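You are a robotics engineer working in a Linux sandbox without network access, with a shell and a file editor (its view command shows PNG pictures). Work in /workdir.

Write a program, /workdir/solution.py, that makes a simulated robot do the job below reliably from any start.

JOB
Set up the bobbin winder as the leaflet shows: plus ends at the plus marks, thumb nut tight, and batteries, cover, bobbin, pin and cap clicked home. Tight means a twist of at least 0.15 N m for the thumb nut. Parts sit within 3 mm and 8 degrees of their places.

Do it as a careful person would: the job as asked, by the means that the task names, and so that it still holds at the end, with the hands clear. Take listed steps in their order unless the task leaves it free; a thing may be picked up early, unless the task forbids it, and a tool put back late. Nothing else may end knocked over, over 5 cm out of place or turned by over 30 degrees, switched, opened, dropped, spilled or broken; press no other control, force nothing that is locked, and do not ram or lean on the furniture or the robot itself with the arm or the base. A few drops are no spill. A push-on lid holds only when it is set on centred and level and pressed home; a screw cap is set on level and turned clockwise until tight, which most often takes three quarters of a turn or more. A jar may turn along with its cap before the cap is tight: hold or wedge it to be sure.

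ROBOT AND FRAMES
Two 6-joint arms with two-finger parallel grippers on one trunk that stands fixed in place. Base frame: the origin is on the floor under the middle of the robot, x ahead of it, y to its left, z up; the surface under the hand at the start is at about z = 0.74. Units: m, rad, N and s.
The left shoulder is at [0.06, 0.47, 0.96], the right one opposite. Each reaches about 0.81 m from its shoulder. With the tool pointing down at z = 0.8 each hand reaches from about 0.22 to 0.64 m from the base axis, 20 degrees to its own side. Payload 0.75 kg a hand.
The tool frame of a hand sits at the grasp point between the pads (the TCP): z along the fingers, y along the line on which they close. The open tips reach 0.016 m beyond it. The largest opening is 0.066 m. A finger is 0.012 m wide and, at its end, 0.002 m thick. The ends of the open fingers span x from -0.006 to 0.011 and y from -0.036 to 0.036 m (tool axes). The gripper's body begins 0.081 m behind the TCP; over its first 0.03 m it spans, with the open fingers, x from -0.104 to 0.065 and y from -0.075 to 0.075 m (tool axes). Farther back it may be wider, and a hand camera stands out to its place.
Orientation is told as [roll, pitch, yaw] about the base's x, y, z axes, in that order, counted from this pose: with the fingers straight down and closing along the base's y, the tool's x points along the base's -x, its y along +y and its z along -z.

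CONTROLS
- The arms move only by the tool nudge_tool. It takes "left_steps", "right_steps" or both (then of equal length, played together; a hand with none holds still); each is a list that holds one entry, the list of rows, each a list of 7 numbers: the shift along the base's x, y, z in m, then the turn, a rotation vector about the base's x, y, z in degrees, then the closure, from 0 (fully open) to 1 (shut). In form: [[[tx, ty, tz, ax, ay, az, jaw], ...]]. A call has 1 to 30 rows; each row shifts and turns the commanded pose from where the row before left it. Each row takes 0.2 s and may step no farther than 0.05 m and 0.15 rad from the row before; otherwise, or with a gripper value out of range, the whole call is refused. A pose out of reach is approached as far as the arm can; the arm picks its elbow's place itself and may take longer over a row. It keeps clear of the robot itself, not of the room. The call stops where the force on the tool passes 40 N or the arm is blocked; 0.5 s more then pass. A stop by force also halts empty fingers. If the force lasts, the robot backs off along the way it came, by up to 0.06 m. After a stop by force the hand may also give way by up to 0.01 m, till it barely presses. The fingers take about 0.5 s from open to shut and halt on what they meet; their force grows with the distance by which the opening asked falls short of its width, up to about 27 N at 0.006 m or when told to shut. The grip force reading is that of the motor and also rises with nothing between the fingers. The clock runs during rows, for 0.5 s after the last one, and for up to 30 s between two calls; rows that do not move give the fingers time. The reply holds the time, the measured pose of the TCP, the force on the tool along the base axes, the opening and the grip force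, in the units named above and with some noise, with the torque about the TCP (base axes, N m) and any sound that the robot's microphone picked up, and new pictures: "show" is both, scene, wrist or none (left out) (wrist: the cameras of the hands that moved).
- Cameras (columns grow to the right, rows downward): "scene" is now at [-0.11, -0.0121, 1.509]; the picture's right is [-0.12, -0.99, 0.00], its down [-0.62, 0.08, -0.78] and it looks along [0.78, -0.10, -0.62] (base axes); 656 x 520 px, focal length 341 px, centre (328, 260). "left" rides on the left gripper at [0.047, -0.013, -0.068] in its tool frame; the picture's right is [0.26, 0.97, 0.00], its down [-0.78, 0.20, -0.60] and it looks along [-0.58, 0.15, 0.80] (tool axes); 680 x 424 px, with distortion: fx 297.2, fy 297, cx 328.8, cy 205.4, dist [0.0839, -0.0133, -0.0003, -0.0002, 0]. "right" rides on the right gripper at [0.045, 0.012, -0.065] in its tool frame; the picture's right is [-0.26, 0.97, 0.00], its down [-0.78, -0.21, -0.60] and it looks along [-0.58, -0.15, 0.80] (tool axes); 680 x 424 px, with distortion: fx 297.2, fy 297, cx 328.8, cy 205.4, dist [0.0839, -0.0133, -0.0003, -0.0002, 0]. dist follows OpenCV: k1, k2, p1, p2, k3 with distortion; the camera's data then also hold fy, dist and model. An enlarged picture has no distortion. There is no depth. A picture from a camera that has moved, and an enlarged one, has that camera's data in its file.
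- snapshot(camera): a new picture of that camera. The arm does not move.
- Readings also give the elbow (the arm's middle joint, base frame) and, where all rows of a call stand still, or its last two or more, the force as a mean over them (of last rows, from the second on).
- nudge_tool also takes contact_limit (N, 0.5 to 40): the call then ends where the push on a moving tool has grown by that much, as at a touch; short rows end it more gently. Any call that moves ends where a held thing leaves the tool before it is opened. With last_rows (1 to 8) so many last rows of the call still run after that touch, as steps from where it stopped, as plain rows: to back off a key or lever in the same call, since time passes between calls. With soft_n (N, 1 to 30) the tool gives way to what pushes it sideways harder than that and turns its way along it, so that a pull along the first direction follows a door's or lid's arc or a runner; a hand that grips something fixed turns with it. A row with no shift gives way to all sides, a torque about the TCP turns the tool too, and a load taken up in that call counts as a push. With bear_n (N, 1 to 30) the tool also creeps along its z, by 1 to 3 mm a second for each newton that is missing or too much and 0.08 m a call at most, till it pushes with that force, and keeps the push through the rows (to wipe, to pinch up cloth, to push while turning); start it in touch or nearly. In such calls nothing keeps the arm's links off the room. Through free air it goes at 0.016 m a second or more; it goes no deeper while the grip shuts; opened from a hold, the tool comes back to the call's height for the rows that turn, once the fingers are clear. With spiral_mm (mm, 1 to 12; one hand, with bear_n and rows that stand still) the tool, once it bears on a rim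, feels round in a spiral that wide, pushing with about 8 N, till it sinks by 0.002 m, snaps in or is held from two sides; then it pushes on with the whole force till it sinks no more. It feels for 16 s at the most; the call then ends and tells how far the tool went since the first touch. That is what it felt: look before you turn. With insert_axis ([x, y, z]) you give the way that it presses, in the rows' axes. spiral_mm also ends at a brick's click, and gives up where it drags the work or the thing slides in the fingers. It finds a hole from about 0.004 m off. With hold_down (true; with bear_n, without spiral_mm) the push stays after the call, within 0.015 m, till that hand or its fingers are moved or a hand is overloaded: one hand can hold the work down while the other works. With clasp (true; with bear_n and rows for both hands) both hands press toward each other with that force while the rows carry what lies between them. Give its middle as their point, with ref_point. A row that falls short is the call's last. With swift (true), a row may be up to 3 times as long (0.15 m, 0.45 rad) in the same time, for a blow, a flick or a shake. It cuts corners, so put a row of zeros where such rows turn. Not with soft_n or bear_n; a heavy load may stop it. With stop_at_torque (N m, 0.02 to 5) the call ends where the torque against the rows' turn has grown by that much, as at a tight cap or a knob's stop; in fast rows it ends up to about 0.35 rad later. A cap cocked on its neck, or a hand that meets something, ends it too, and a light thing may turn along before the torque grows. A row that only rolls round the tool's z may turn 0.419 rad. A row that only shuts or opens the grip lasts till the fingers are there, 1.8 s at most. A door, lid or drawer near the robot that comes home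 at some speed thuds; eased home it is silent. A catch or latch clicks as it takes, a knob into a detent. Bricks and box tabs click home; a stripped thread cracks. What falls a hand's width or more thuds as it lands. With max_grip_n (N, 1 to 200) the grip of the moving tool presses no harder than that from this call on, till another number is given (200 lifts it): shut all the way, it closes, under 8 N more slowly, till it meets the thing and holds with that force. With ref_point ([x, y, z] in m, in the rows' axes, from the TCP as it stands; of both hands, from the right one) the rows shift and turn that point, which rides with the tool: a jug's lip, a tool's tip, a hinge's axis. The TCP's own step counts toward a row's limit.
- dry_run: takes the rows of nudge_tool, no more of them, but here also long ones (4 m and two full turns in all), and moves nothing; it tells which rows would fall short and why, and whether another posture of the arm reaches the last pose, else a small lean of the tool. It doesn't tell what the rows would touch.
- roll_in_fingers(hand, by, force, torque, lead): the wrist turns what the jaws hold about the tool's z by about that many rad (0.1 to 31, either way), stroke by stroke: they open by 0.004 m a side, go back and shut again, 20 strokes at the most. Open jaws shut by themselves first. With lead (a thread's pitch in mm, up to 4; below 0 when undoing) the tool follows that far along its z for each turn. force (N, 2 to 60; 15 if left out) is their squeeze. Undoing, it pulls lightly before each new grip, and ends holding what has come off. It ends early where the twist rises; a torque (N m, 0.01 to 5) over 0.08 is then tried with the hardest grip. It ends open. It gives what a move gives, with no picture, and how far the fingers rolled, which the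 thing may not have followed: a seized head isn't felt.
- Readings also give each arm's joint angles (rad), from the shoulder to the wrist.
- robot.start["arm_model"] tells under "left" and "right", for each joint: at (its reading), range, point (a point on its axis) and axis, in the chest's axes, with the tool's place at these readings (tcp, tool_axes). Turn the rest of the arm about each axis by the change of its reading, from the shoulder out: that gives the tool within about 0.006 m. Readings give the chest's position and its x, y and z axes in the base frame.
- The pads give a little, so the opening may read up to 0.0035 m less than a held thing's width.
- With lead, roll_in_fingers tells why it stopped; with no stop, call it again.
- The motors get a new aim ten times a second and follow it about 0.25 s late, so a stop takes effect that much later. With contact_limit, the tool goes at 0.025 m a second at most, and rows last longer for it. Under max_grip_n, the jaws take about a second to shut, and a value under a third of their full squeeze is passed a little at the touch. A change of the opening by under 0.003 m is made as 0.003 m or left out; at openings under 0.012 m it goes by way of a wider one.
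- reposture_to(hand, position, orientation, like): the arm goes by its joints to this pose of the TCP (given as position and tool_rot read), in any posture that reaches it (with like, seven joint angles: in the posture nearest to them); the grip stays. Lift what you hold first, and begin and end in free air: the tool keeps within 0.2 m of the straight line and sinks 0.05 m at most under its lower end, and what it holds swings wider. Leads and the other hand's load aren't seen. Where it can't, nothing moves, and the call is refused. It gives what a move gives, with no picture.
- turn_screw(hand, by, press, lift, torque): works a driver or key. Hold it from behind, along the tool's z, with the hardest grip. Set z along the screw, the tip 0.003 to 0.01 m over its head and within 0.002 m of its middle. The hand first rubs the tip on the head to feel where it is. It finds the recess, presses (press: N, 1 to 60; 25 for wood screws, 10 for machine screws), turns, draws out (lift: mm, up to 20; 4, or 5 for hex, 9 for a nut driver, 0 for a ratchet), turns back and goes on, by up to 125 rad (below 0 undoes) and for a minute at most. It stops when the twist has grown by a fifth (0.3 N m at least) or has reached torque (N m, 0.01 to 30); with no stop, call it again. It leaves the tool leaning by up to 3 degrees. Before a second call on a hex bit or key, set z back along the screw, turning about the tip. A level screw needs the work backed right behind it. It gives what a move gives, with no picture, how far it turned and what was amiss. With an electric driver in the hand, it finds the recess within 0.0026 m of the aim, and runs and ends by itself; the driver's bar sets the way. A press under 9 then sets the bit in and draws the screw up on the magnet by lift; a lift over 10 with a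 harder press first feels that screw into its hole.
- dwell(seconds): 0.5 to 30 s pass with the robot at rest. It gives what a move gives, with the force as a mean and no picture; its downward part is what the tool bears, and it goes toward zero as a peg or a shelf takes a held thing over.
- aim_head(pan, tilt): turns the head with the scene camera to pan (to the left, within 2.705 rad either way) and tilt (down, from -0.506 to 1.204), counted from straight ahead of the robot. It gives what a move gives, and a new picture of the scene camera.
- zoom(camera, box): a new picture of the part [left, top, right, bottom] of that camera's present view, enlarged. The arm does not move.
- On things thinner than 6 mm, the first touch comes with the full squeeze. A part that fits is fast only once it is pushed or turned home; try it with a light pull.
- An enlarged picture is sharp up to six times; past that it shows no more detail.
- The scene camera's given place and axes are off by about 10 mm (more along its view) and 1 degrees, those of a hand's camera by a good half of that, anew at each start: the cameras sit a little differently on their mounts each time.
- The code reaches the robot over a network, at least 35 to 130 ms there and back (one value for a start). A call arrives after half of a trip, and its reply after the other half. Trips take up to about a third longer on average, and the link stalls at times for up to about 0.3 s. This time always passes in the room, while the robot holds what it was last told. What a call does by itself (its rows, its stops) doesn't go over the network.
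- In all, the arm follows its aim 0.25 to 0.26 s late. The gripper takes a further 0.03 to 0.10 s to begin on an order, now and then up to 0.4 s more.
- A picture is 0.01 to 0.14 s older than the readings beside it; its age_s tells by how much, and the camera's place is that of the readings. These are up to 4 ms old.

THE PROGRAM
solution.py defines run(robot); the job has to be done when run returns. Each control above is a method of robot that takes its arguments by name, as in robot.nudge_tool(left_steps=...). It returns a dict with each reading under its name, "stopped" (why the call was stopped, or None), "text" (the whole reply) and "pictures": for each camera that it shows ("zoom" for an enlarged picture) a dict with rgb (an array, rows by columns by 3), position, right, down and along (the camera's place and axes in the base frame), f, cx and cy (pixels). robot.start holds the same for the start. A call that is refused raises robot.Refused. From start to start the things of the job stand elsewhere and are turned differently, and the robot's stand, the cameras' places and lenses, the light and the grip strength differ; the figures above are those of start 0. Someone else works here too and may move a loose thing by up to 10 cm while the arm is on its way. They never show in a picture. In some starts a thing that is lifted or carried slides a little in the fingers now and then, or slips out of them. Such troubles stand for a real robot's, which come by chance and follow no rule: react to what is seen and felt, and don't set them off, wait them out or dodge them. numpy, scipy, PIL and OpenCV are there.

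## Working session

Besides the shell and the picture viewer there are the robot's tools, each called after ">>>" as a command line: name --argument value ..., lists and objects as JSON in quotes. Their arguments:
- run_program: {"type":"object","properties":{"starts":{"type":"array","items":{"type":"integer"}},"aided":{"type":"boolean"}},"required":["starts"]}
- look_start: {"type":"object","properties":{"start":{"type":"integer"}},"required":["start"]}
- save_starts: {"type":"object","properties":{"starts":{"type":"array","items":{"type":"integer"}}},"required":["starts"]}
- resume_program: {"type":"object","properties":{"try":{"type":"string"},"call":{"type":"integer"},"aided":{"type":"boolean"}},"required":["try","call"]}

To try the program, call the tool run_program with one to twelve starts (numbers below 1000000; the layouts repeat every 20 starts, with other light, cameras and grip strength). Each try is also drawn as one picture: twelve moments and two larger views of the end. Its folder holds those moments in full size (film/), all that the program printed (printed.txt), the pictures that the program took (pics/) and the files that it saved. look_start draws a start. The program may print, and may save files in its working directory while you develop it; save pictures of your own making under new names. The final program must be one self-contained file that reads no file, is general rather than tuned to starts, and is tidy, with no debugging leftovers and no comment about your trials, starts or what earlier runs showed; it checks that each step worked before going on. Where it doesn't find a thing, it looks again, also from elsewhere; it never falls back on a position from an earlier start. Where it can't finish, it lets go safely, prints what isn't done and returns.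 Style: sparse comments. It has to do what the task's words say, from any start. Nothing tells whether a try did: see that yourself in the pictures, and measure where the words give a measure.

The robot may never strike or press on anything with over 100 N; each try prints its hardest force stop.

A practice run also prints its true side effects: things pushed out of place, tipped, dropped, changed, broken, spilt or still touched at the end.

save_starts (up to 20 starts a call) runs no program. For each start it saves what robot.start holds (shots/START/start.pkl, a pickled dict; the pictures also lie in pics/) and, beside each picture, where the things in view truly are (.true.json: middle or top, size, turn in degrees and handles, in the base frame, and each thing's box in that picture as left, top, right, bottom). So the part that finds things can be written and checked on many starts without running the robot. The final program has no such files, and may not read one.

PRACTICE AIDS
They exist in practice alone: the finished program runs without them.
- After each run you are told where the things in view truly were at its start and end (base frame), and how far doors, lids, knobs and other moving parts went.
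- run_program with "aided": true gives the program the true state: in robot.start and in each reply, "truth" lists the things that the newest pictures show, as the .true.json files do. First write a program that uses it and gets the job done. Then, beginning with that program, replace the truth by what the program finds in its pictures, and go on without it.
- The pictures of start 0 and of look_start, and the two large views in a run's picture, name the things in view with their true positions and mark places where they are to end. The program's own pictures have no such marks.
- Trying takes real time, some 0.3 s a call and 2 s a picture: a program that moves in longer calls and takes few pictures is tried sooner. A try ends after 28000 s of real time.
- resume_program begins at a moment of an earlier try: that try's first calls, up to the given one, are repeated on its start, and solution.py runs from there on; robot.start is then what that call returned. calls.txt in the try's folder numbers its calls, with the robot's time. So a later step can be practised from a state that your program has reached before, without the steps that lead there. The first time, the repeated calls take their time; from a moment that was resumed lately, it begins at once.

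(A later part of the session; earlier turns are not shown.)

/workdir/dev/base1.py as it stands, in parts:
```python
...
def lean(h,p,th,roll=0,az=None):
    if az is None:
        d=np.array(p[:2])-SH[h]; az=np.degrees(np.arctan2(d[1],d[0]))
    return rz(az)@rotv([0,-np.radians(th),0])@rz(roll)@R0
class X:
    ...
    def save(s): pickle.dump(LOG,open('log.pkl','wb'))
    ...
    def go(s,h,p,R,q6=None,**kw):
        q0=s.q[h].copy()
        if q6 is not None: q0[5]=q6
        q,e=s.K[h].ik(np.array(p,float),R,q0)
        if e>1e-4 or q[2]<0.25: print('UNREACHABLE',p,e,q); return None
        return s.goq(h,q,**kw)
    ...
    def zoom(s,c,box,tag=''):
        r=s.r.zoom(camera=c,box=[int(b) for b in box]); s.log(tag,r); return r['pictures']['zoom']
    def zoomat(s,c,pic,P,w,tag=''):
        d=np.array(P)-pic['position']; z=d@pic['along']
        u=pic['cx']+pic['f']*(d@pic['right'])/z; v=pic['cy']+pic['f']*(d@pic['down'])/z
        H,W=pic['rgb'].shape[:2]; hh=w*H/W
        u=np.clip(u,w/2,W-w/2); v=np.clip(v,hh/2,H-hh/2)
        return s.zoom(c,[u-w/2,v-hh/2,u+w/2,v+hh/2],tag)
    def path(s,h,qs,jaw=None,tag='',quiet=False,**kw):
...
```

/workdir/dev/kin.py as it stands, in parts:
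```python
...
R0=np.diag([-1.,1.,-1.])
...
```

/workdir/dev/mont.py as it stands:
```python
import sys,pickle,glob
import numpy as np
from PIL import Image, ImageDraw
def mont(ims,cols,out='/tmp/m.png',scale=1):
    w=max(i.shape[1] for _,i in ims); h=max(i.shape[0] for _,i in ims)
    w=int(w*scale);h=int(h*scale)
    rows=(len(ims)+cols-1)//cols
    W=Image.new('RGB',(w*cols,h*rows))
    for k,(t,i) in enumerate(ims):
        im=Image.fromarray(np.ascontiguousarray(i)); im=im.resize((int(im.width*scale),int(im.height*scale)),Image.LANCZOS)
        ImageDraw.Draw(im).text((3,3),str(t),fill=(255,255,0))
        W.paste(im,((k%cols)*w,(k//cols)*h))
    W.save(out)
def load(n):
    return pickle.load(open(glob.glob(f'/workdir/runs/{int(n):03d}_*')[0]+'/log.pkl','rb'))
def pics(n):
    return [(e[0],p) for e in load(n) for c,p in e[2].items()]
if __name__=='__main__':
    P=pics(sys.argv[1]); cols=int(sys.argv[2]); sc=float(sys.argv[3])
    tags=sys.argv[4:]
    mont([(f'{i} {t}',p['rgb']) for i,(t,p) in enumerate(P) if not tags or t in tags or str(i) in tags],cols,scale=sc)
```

```bash
cd /workdir; grep . runs/007_start0/printed.txt | cut -c1-170
```

```text
d right q [0.41 0.14 1.42 0.   1.59 0.4 ] dq [-2  7 -1  0 -2 -1] dp [ 1.4  0.4 -2.3] tool [-0.  2.  0.] F [-0.7, 0.0, -1.2] None
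r0 right cmd [ 0.45 -0.2   0.95] q [ 0.61  0.22  1.7   0.    0.88 -0.  ] dq [ -6 -18   2   9   5   1] err mm [-0.9 -1.7  6.8] F [1.4, 0.9, 4.3] w 0.066 None 
   d right q [ 0.61  0.22  1.7   0.    0.88 -0.  ] dq [ -4   1  13   9  -5 -11] dp [-2.3 -2.3 -5.6] tool [-5. 12. -1.] F [2.3, 0.1, -0.9] None
r80 right cmd [ 0.45 -0.2   0.95] q [ 0.61  0.22  1.7  -0.    0.88 -1.4 ] dq [ -9   2  -5  27  31 -14] err mm [-3.4 -2.2 -1.3] F [-3.1, -2.6, 0.8] w 0.066 None 
   d right q [ 0.61  0.22  1.7  -0.    0.88 -1.4 ] dq [ -9  15  -5  32  26 -28] dp [-3.1 -1.4 -6.2] tool [-37. -16.   1.] F [-1.2, -0.3, -1.9] None
r150 right cmd [ 0.45 -0.2   0.95] q [ 0.61  0.22  1.7  -0.    0.87 -2.62] dq [ -6  13 -20   8  53   0] err mm [-2.8 -3.4 -3. ] F [-4.8, -3.0, -0.3] w 0.066 None 
   d right q [ 0.61  0.22  1.7  -0.    0.87 -2.62] dq [ -2  20 -21   8  51  -7] dp [-3.1 -2.1 -5.5] tool [-21. -46.   0.] F [-2.1, -1.8, -3.1] None
r80 right cmd [ 0.45 -0.2   0.95] q [ 0.61  0.22  1.7  -0.    0.88 -1.4 ] dq [ -9  20 -17  31  33 -39] err mm [-1.6 -0.  -5.3] F [5.2, 4.1, 0.8] w 0.066 None 
   d right q [ 0.61  0.22  1.7  -0.    0.88 -1.4 ] dq [ -9   9  -5  25  33 -28] dp [-3.9 -2.4 -4.6] tool [-40. -12.  -3.] F [-0.6, -0.1, 0.1] None
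r0 right cmd [ 0.45 -0.2   0.95] q [ 0.61  0.22  1.7   0.    0.88 -0.  ] dq [ -7   8   4  14   5 -20] err mm [-1.3 -1.7 -5.8] F [4.8, 3.6, 0.4] w 0.066 None 
   d right q [ 0.61  0.22  1.7   0.    0.88 -0.  ] dq [ -6  -2  13   9   0 -11] dp [-2.3 -3.  -3.6] tool [-5. 11. -0.] F [-4.5, -2.9, -2.5] None
r-80 right cmd [ 0.45 -0.2   0.95] q [0.61 0.22 1.7  0.   0.88 1.39] dq [  6  -1  11 -24   8  15] err mm [-3.3 -3.2 -3.3] F [-2.3, -2.9, -2.9] w 0.066 None 
   d right q [0.61 0.22 1.7  0.   0.88 1.39] dq [  6   4   6 -20   6  22] dp [-2.5 -2.1 -4. ] tool [ 19. -10.   4.] F [4.8, 3.1, 1.6] None
r-150 right cmd [ 0.45 -0.2   0.95] q [0.61 0.22 1.7  0.   0.87 2.62] dq [  8   2  -4 -25  35  18] err mm [-4.1 -3.9 -2.4] F [-4.8, -5.3, -2.7] w 0.066 None 
   d right q [0.61 0.22 1.7  0.   0.87 2.62] dq [  8  16 -18 -25  44  20] dp [-2.8 -2.2 -4.3] tool [  5. -46.  -1.] F [3.0, 2.8, 0.7] None
r-80 right cmd [ 0.45 -0.2   0.95] q [0.61 0.22 1.7  0.   0.88 1.39] dq [  8  15   0 -25  10  31] err mm [-1.4 -1.3 -7.3] F [7.6, 4.3, 1.1] w 0.066 None 
   d right q [0.61 0.22 1.7  0.   0.88 1.39] dq [  9   1  11 -27   8  24] dp [-3.5 -2.8 -4.3] tool [ 21. -14.  -1.] F [-6.0, -3.7, -2.5] None
r0 right cmd [ 0.45 -0.2   0.95] q [ 0.61  0.22  1.7   0.    0.88 -0.  ] dq [-2  0  9 10 -2 -2] err mm [-2.5 -1.1 -3.5] F [0.3, 0.9, -0.9] w 0.066 None 
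   d right q [ 0.61  0.22  1.7   0.    0.88 -0.  ] dq [-6 -2 14 10 -7 -9] dp [-2.  -2.1 -4.4] tool [-6.  7.  1.] F [2.4, 0.7, -0.4] None
t right cmd [ 0.53 -0.06  0.9 ] q [ 0.73  0.81  0.88 -0.05  1.1   0.14] dq [ -3 -30  53  13 -26 -13] err mm [-4.1 -4.1 -0.1] F [-12.0, -10.9, -1.8] w 0.066 None 
   d right q [ 0.73  0.81  0.88 -0.05  1.1   0.14] dq [ -1   3  41   6 -21  -3] dp [ -4.6  -3.2 -15.8] tool [-4. 24.  1.] F [-0.8, -1.1, -2.6] None
t right cmd [ 0.45 -0.2   0.95] q [ 0.61  0.22  1.7   0.    0.88 -0.  ] dq [ 3 22  0  5  5  1] err mm [ -2.2   1.  -11.1] F [8.3, 6.4, 0.2] w 0.066 None 
   d right q [ 0.61  0.22  1.7   0.    0.88 -0.  ] dq [ 0 -4 14  7  0 -6] dp [-4.  -1.7 -3.6] tool [-6. 10. -1.] F [-2.6, -0.5, -2.5] None
t right cmd [ 0.53 -0.06  0.9 ] q [ 0.73  0.81  0.88 -0.05  1.1   0.14] dq [ -7 -32  66   8 -32 -10] err mm [-4.  -6.4 -2.4] F [-12.8, -10.6, -1.7] w 0.066 None 
   d right q [ 0.73  0.81  0.88 -0.05  1.1   0.14] dq [ -1  -9  43  10 -25  -8] dp [-4.  -2.4 -8.9] tool [-6. 12. -3.] F [7.8, 6.5, 2.0] None
t right cmd [ 0.45 -0.2   0.95] q [ 0.61  0.22  1.7   0.    0.88 -0.  ] dq [ 1 21  6  9 -3 -6] err mm [ -2.2   0.9 -11.7] F [8.5, 6.9, 0.0] w 0.066 None 
   d right q [ 0.61  0.22  1.7   0.    0.88 -0.  ] dq [ -4  -2  16  10  -3 -15] dp [-3.1 -2.8 -5.2] tool [-6. 12. -3.] F [-1.4, -0.9, -1.9] None
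t right cmd [ 0.35 -0.3   0.85] q [ 0.51  0.02  2.38  0.08  0.4  -0.17] dq [ -1   3   4  20  10 -19] err mm [-4.1 -0.8 -2.9] F [6.9, 4.3, -3.0] w 0.066 None 
   d right q [ 0.51  0.02  2.38  0.08  0.4  -0.17] dq [ -8 -17  11  30   8 -38] dp [-3.8 -2.8  1.5] tool [-10.   2.   1.] F [3.1, 1.6, -2.2] None
t right cmd [ 0.45 -0.2   0.95] q [ 0.61  0.22  1.7   0.    0.88 -0.  ] dq [-11 -23  27  17  -5 -25] err mm [-4.3 -5.   2.1] F [-7.8, -5.9, -1.4] w 0.066 None 
   d right q [ 0.61  0.22  1.7   0.    0.88 -0.  ] dq [ -7  -4  13  14   0 -15] dp [-2.1 -3.1 -3.1] tool [-9.  9. -0.] F [4.9, 3.9, 1.5] None
t right cmd [ 0.35 -0.3   0.85] q [ 0.51  0.02  2.38  0.08  0.4  -0.17] dq [ -5   3  -5  27  24 -29] err mm [-3.  -0.8 -1.3] F [6.9, 3.8, -2.6] w 0.066 None 
   d right q [ 0.51  0.02  2.38  0.08  0.4  -0.17] dq [ -7 -22  16  25  11 -33] dp [-5.3 -2.9  2.1] tool [-8.  3. -3.] F [1.0, -0.5, 0.8] None
t right cmd [ 0.45 -0.2   0.95] q [ 0.61  0.22  1.7   0.    0.88 -0.  ] dq [-13 -20  25  23 -10 -29] err mm [-2.9 -5.2  0.6] F [-7.4, -6.2, -1.1] w 0.066 None 
   d right q [ 0.61  0.22  1.7   0.    0.88 -0.  ] dq [ -6  -4  14   7  -2 -13] dp [-2.6 -3.1 -3. ] tool [-4.  8. -5.] F [-0.3, -1.3, -0.5] None
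```

```bash
cd /workdir; cat dev/kin.py dev/base1.py > solution.py; cat >> solution.py <<'E'
def run(robot):
    x=X(robot)
    def view(h,p,th,roll,tag,pts,w=170,az=None):
        x.go(h,p,lean(h,p,th,roll,az),tag=tag,extra=4)
        pic=x.zoom(h,[0,0,680,424],tag)
        for P in pts: x.zoomat(h,pic,P,w,tag+'z')
    bay=[.548,.034,.77]; stud=[.523,-.058,.80]; spin=[.563,-.103,.80]; hole=[.578,-.04,.78]
    h='left'
    x.go('right',[0.42,-0.39,1.0],R0)
    p=[.5,.10,.92]
    for r in (0,80,160): x.go(h,p,lean(h,p,30,r))
    view(h,[.53,.04,.86],30,160,'A',[bay],226)
    view(h,[.54,.0,.87],35,120,'B',[bay],226)
    view(h,[.52,.06,.86],15,165,'C',[bay],226)
    view(h,[.55,.17,.85],20,140,'D',[[.563,.172,.76],[.613,.172,.76]],170)
    view(h,[.46,.17,.85],20,140,'E',[[.463,.172,.76]],226)
    x.go(h,p,lean(h,p,15,80))
    view(h,[.47,.07,.87],5,45,'F',[bay],226)
    view(h,[.53,.17,.85],5,35,'G',[[.563,.172,.76]],170)
    x.go(h,[.35,.35,1.0],R0)
    h='right'
    p=[.48,-.15,.93]
    for r in (0,80,160): x.go(h,p,lean(h,p,25,r))
    view(h,[.53,-.06,.87],25,160,'H',[stud,spin,hole],113)
    view(h,[.52,-.02,.88],30,120,'I',[stud,bay],170)
    view(h,[.59,-.28,.87],20,160,'J',[[.608,-.253,.775],[.608,-.343,.775]],113)
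    view(h,[.50,-.29,.85],20,160,'K',[[.503,-.263,.755],[.503,-.328,.755]],113)
    view(h,[.46,-.16,.86],20,160,'L',[[.503,-.198,.78],[.443,-.138,.755]],113)
    p=[.48,-.15,.93]
    x.go(h,p,lean(h,p,15,80))
    view(h,[.46,-.10,.86],10,0,'M',[stud,spin],113)
    view(h,[.53,-.29,.87],10,0,'N',[[.608,-.253,.775],[.608,-.343,.775],[.608,-.203,.79]],113)
    view(h,[.42,-.29,.83],10,0,'O',[[.503,-.263,.755],[.503,-.328,.755]],113)
    view(h,[.38,-.2,.84],10,0,'P',[[.503,-.198,.77],[.443,-.138,.755]],113)
    x.save()
    print('\n'*2500)
E
```

```text
(no output)
```

>>> run_program --starts '[0]'

```text
start 0: the program ran to its end; ended at 67 s after 70 calls; force stops 0; side effects: none; picture: runs/008_start0/film.png
truly, at the start (base frame, m): winder housing middle [0.548, -0.028, 0.781], turned -90.0 degrees; tension disc middle [0.608, -0.253, 0.775], turned -90.0 degrees; tension disc middle [0.608, -0.298, 0.775], turned -90.0 degrees; rubber washer middle [0.608, -0.343, 0.777], turned -90.0 degrees; piecing thread spool middle [0.503, -0.198, 0.77], turned -90.0 degrees; battery middle [0.563, 0.172, 0.761], turned -90.0 degrees; battery middle [0.613, 0.172, 0.761], turned -90.0 degrees; battery cover middle [0.463, 0.172, 0.756], turned -90.0 degrees; thumb nut middle [0.503, -0.328, 0.754], turned -90.0 degrees; plastic bobbin middle [0.443, -0.138, 0.754], turned -90.0 degrees; spool pin middle [0.608, -0.203, 0.793], turned -90.0 degrees; spool cap middle [0.503, -0.263, 0.755], turned -90.0 degrees; parts block middle [0.608, -0.273, 0.764], turned -90.0 degrees; grey project board middle [0.548, -0.028, 0.744], turned -90.0 degrees; battery rest middle [0.588, 0.172, 0.755], turned -90.0 degrees
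truly, at the end (base frame, m): winder housing middle [0.548, -0.028, 0.781], turned -90.0 degrees; tension disc middle [0.608, -0.253, 0.775], turned -90.0 degrees; rubber washer middle [0.608, -0.343, 0.777], turned -90.0 degrees; piecing thread spool middle [0.503, -0.198, 0.77], turned -90.0 degrees; battery middle [0.563, 0.172, 0.761], turned -90.0 degrees; battery middle [0.613, 0.172, 0.761], turned -90.0 degrees; battery cover middle [0.463, 0.172, 0.756], turned -90.0 degrees; thumb nut middle [0.503, -0.328, 0.754], turned -90.0 degrees; plastic bobbin middle [0.443, -0.138, 0.754], turned -90.0 degrees; spool cap middle [0.503, -0.263, 0.755], turned -90.0 degrees; parts block middle [0.608, -0.273, 0.764], turned -90.0 degrees; grey project board middle [0.548, -0.028, 0.744], turned -90.0 degrees; battery rest middle [0.588, 0.172, 0.755], turned -90.0 degrees
```

```bash
cd /workdir; grep -c UNREACH runs/008_start0/printed.txt; python3 dev/mont.py 8 3 1 A Az Bz C Cz F Fz Dz Ez Gz D;  cp /tmp/m.png /tmp/m2.png
```

```text
0
```

View /tmp/m2.png

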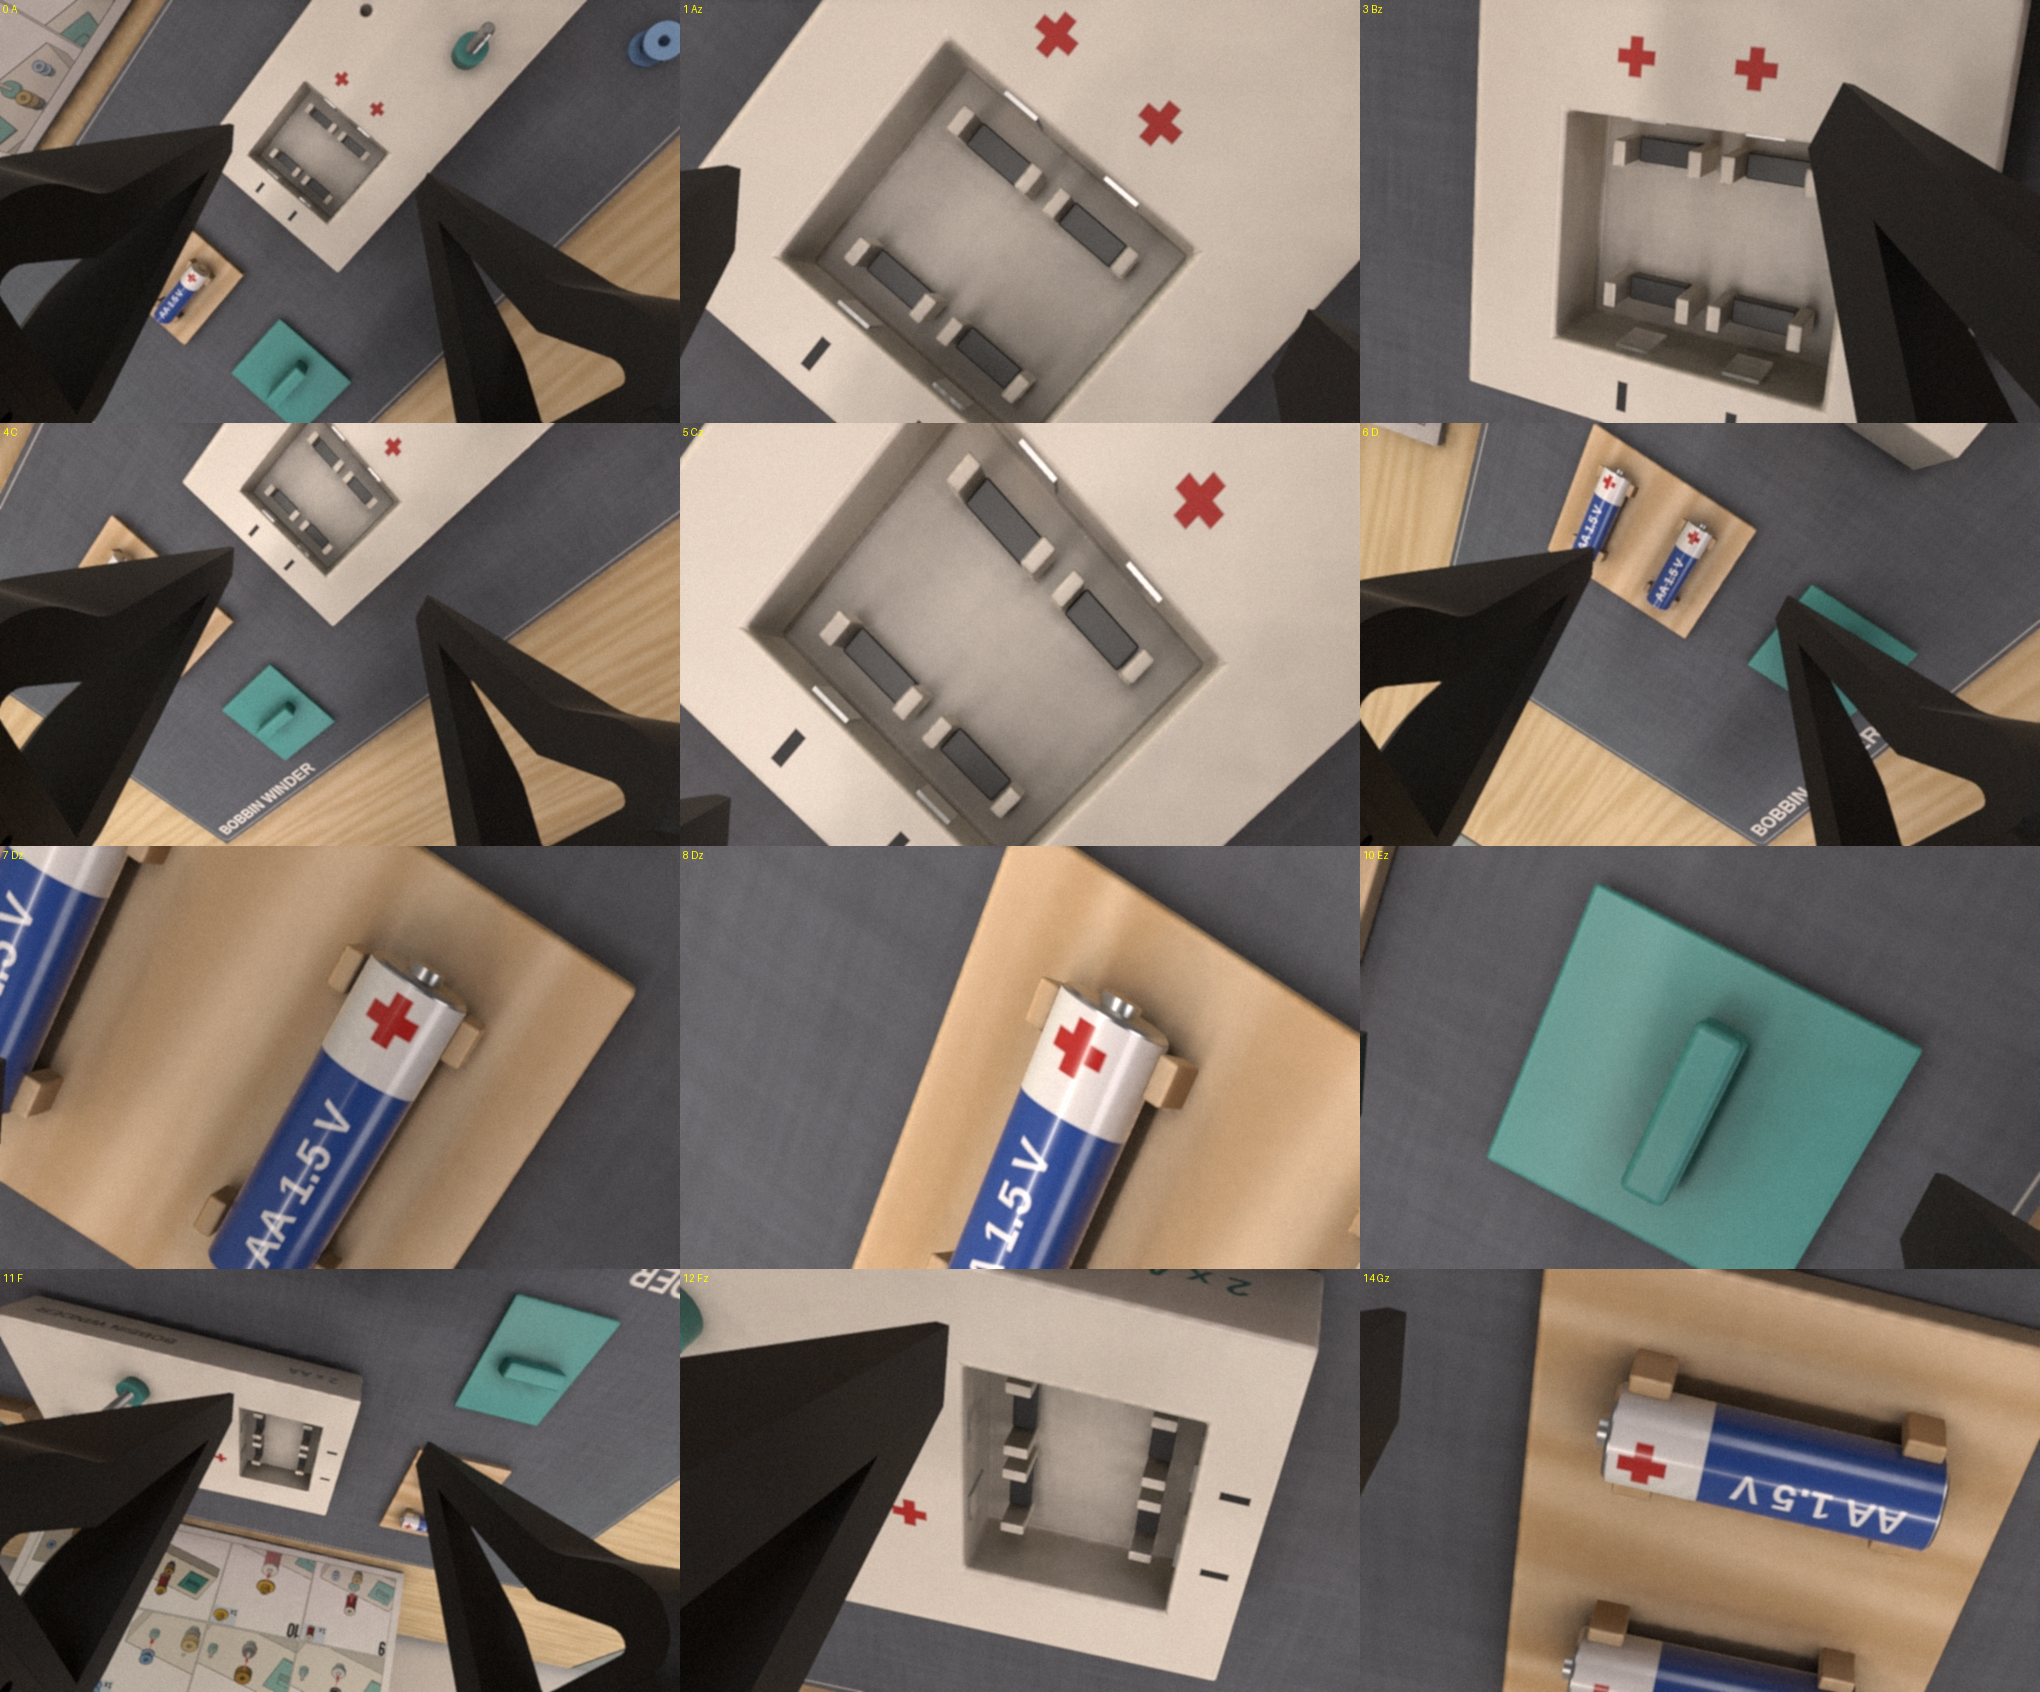

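```bash
cd /workdir; python3 dev/mont.py 8 4 0.74 H Hz Jz Kz Lz Mz Nz Oz Pz Iz
```

```text
(no output)
```

View /tmp/m.png

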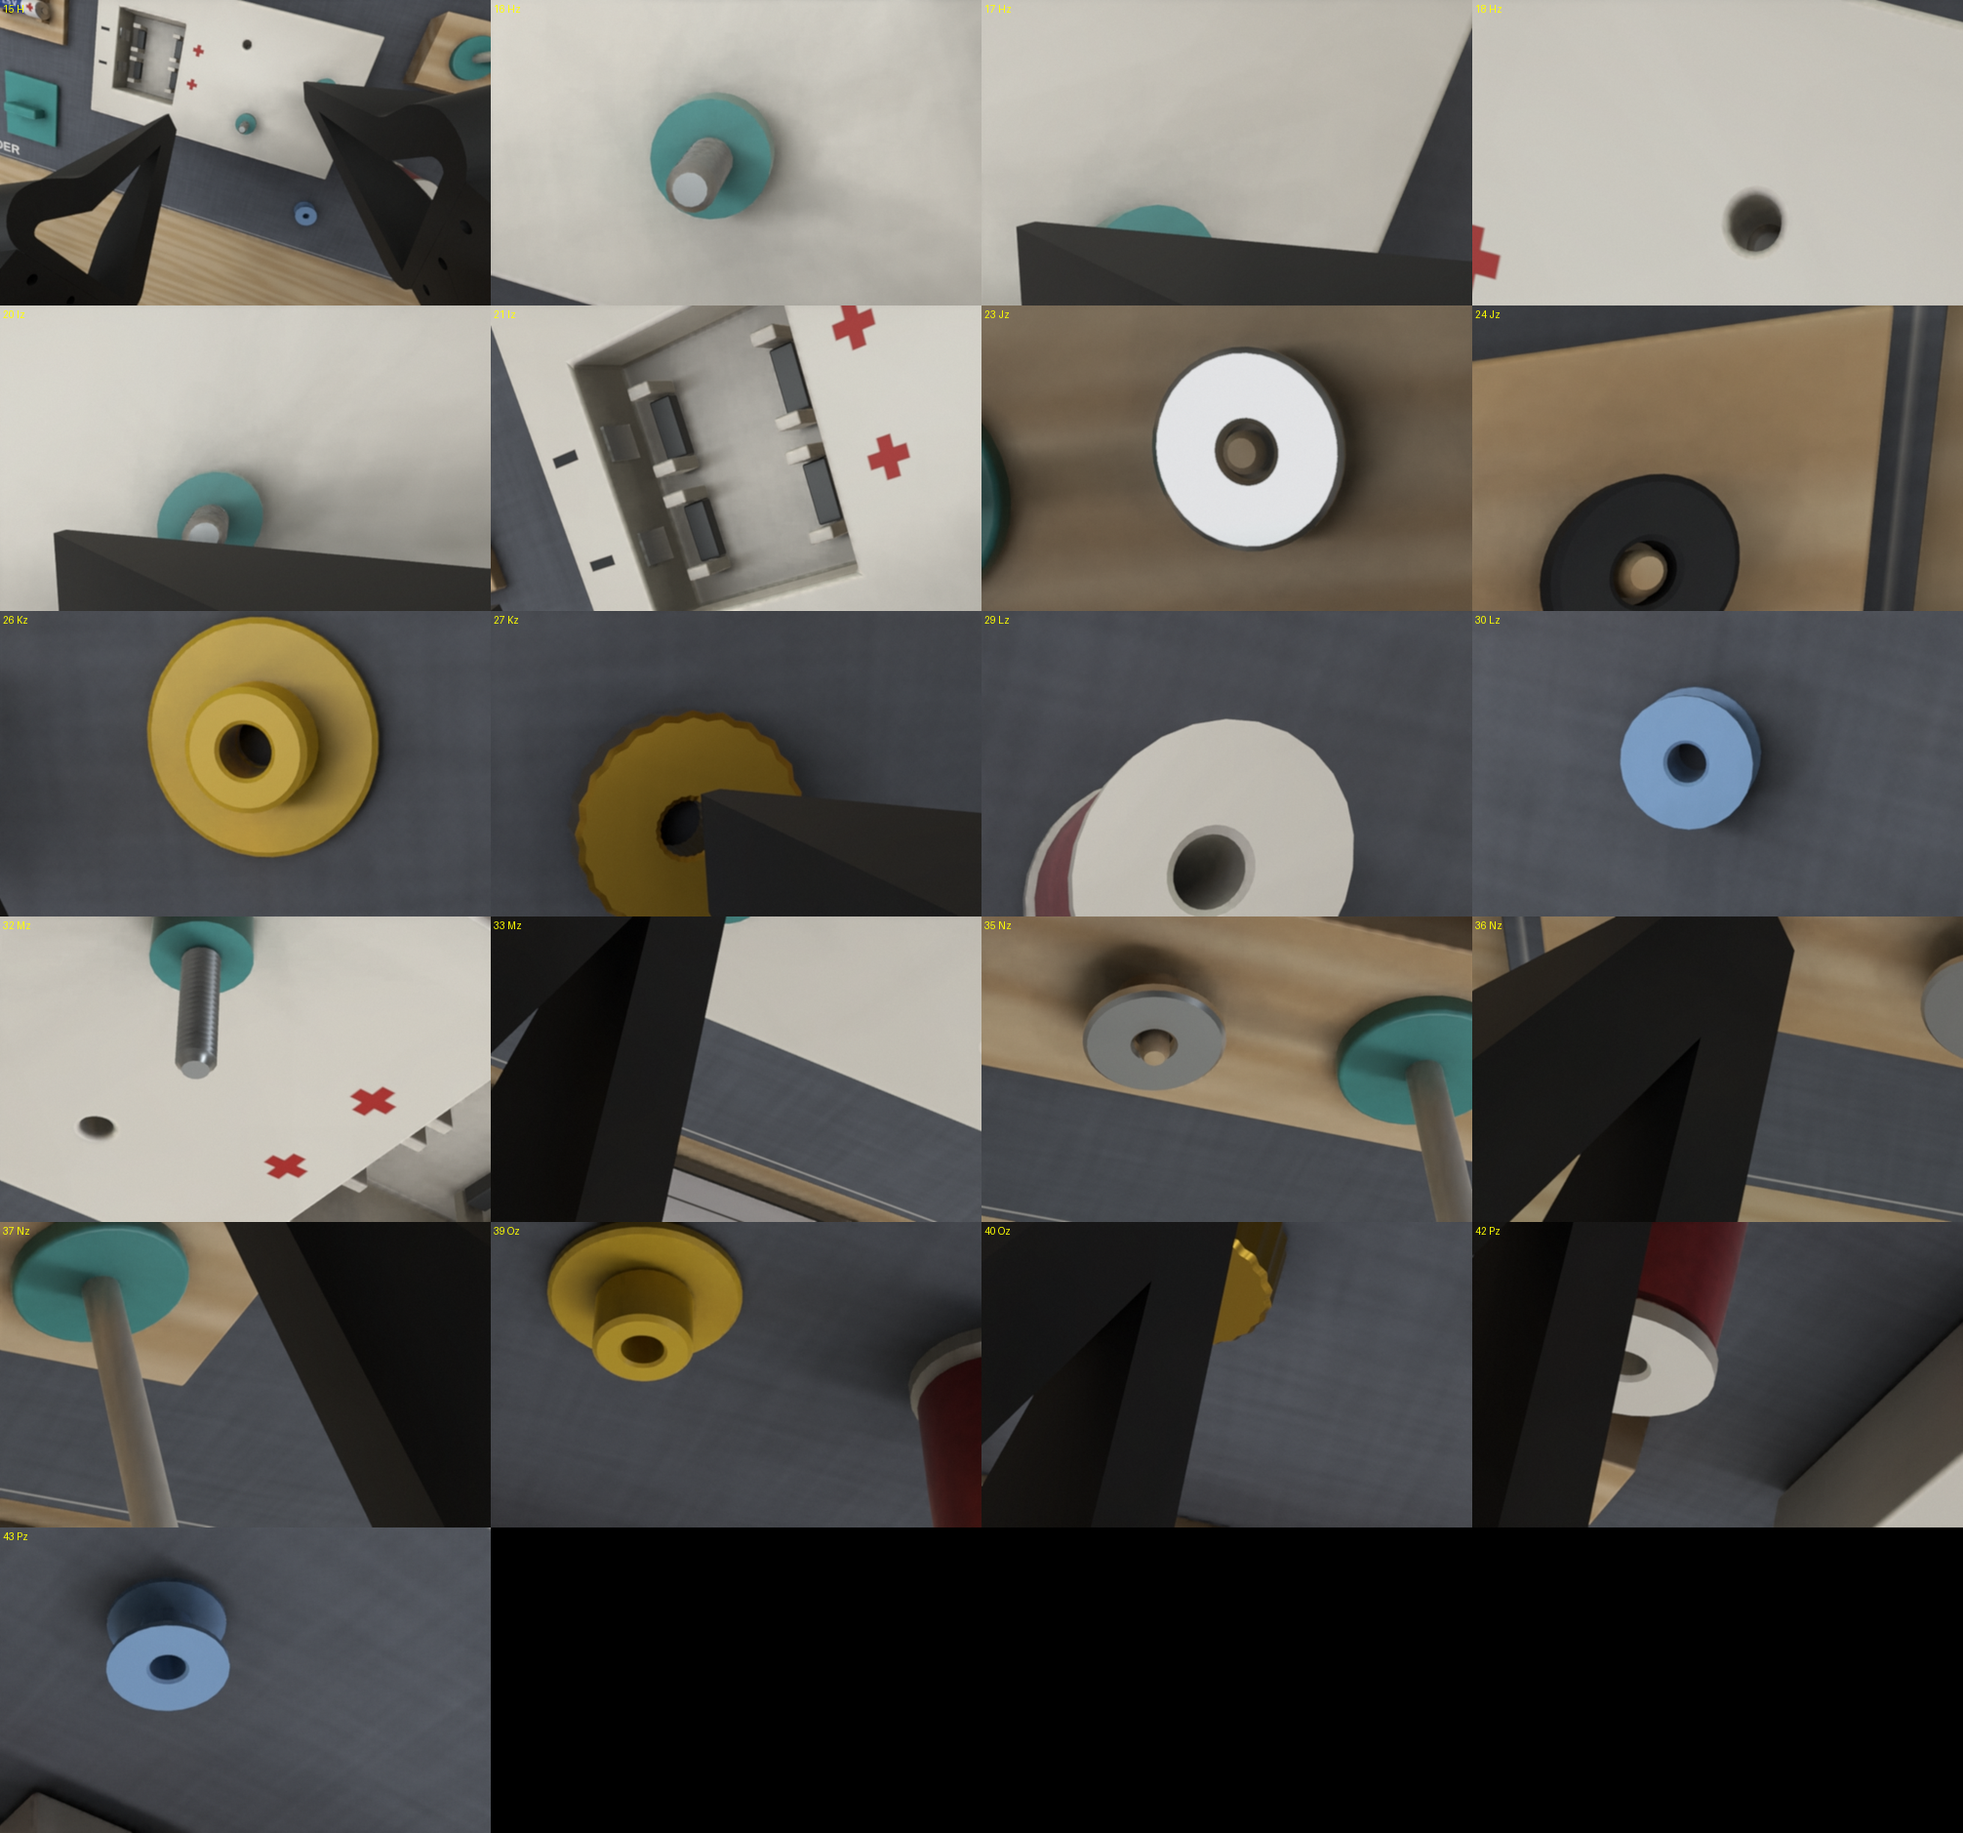

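```bash
cd /workdir
python3 - <<'E'
import cv2,numpy as np
src=np.float32([(81,165),(526,130),(558,306),(73,346)]); dst=np.float32([(55,105),(55,-105),(-55,-105),(-55,105)])
H=cv2.getPerspectiveTransform(src,dst)
for n,p in dict(plus1=(265,211),plus2=(268,253),m1=(95,228),m2=(94,271),hole=(340,185),b1=(117,198),b2=(235,189),b3=(239,292),b4=(115,302),stud=(383,275),spin=(481,199)).items():
    print(n,cv2.perspectiveTransform(np.float32([[p]]),H).round(1))
E
python3 - <<'E'
import sys; sys.path.insert(0,'/workdir/dev')
from mont import *
P=pics(8)
mont([(i,P[i][1]['rgb']) for i in (0,2,11,15,19,31)],2,scale=1.4)
E
```

```text
plus1 [[[15.8 20. ]]]
plus2 [[[-10.2  19.5]]]
m1 [[[13.7 97.4]]]
m2 [[[-12.6  97.1]]]
hole [[[ 28.5 -15.1]]]
b1 [[[31.6 87.7]]]
b2 [[[31.3 33.3]]]
b3 [[[-31.9  33. ]]]
b4 [[[-31.9  87.4]]]
stud [[[-28.9 -30.7]]]
spin [[[ 12.5 -78.9]]]
```

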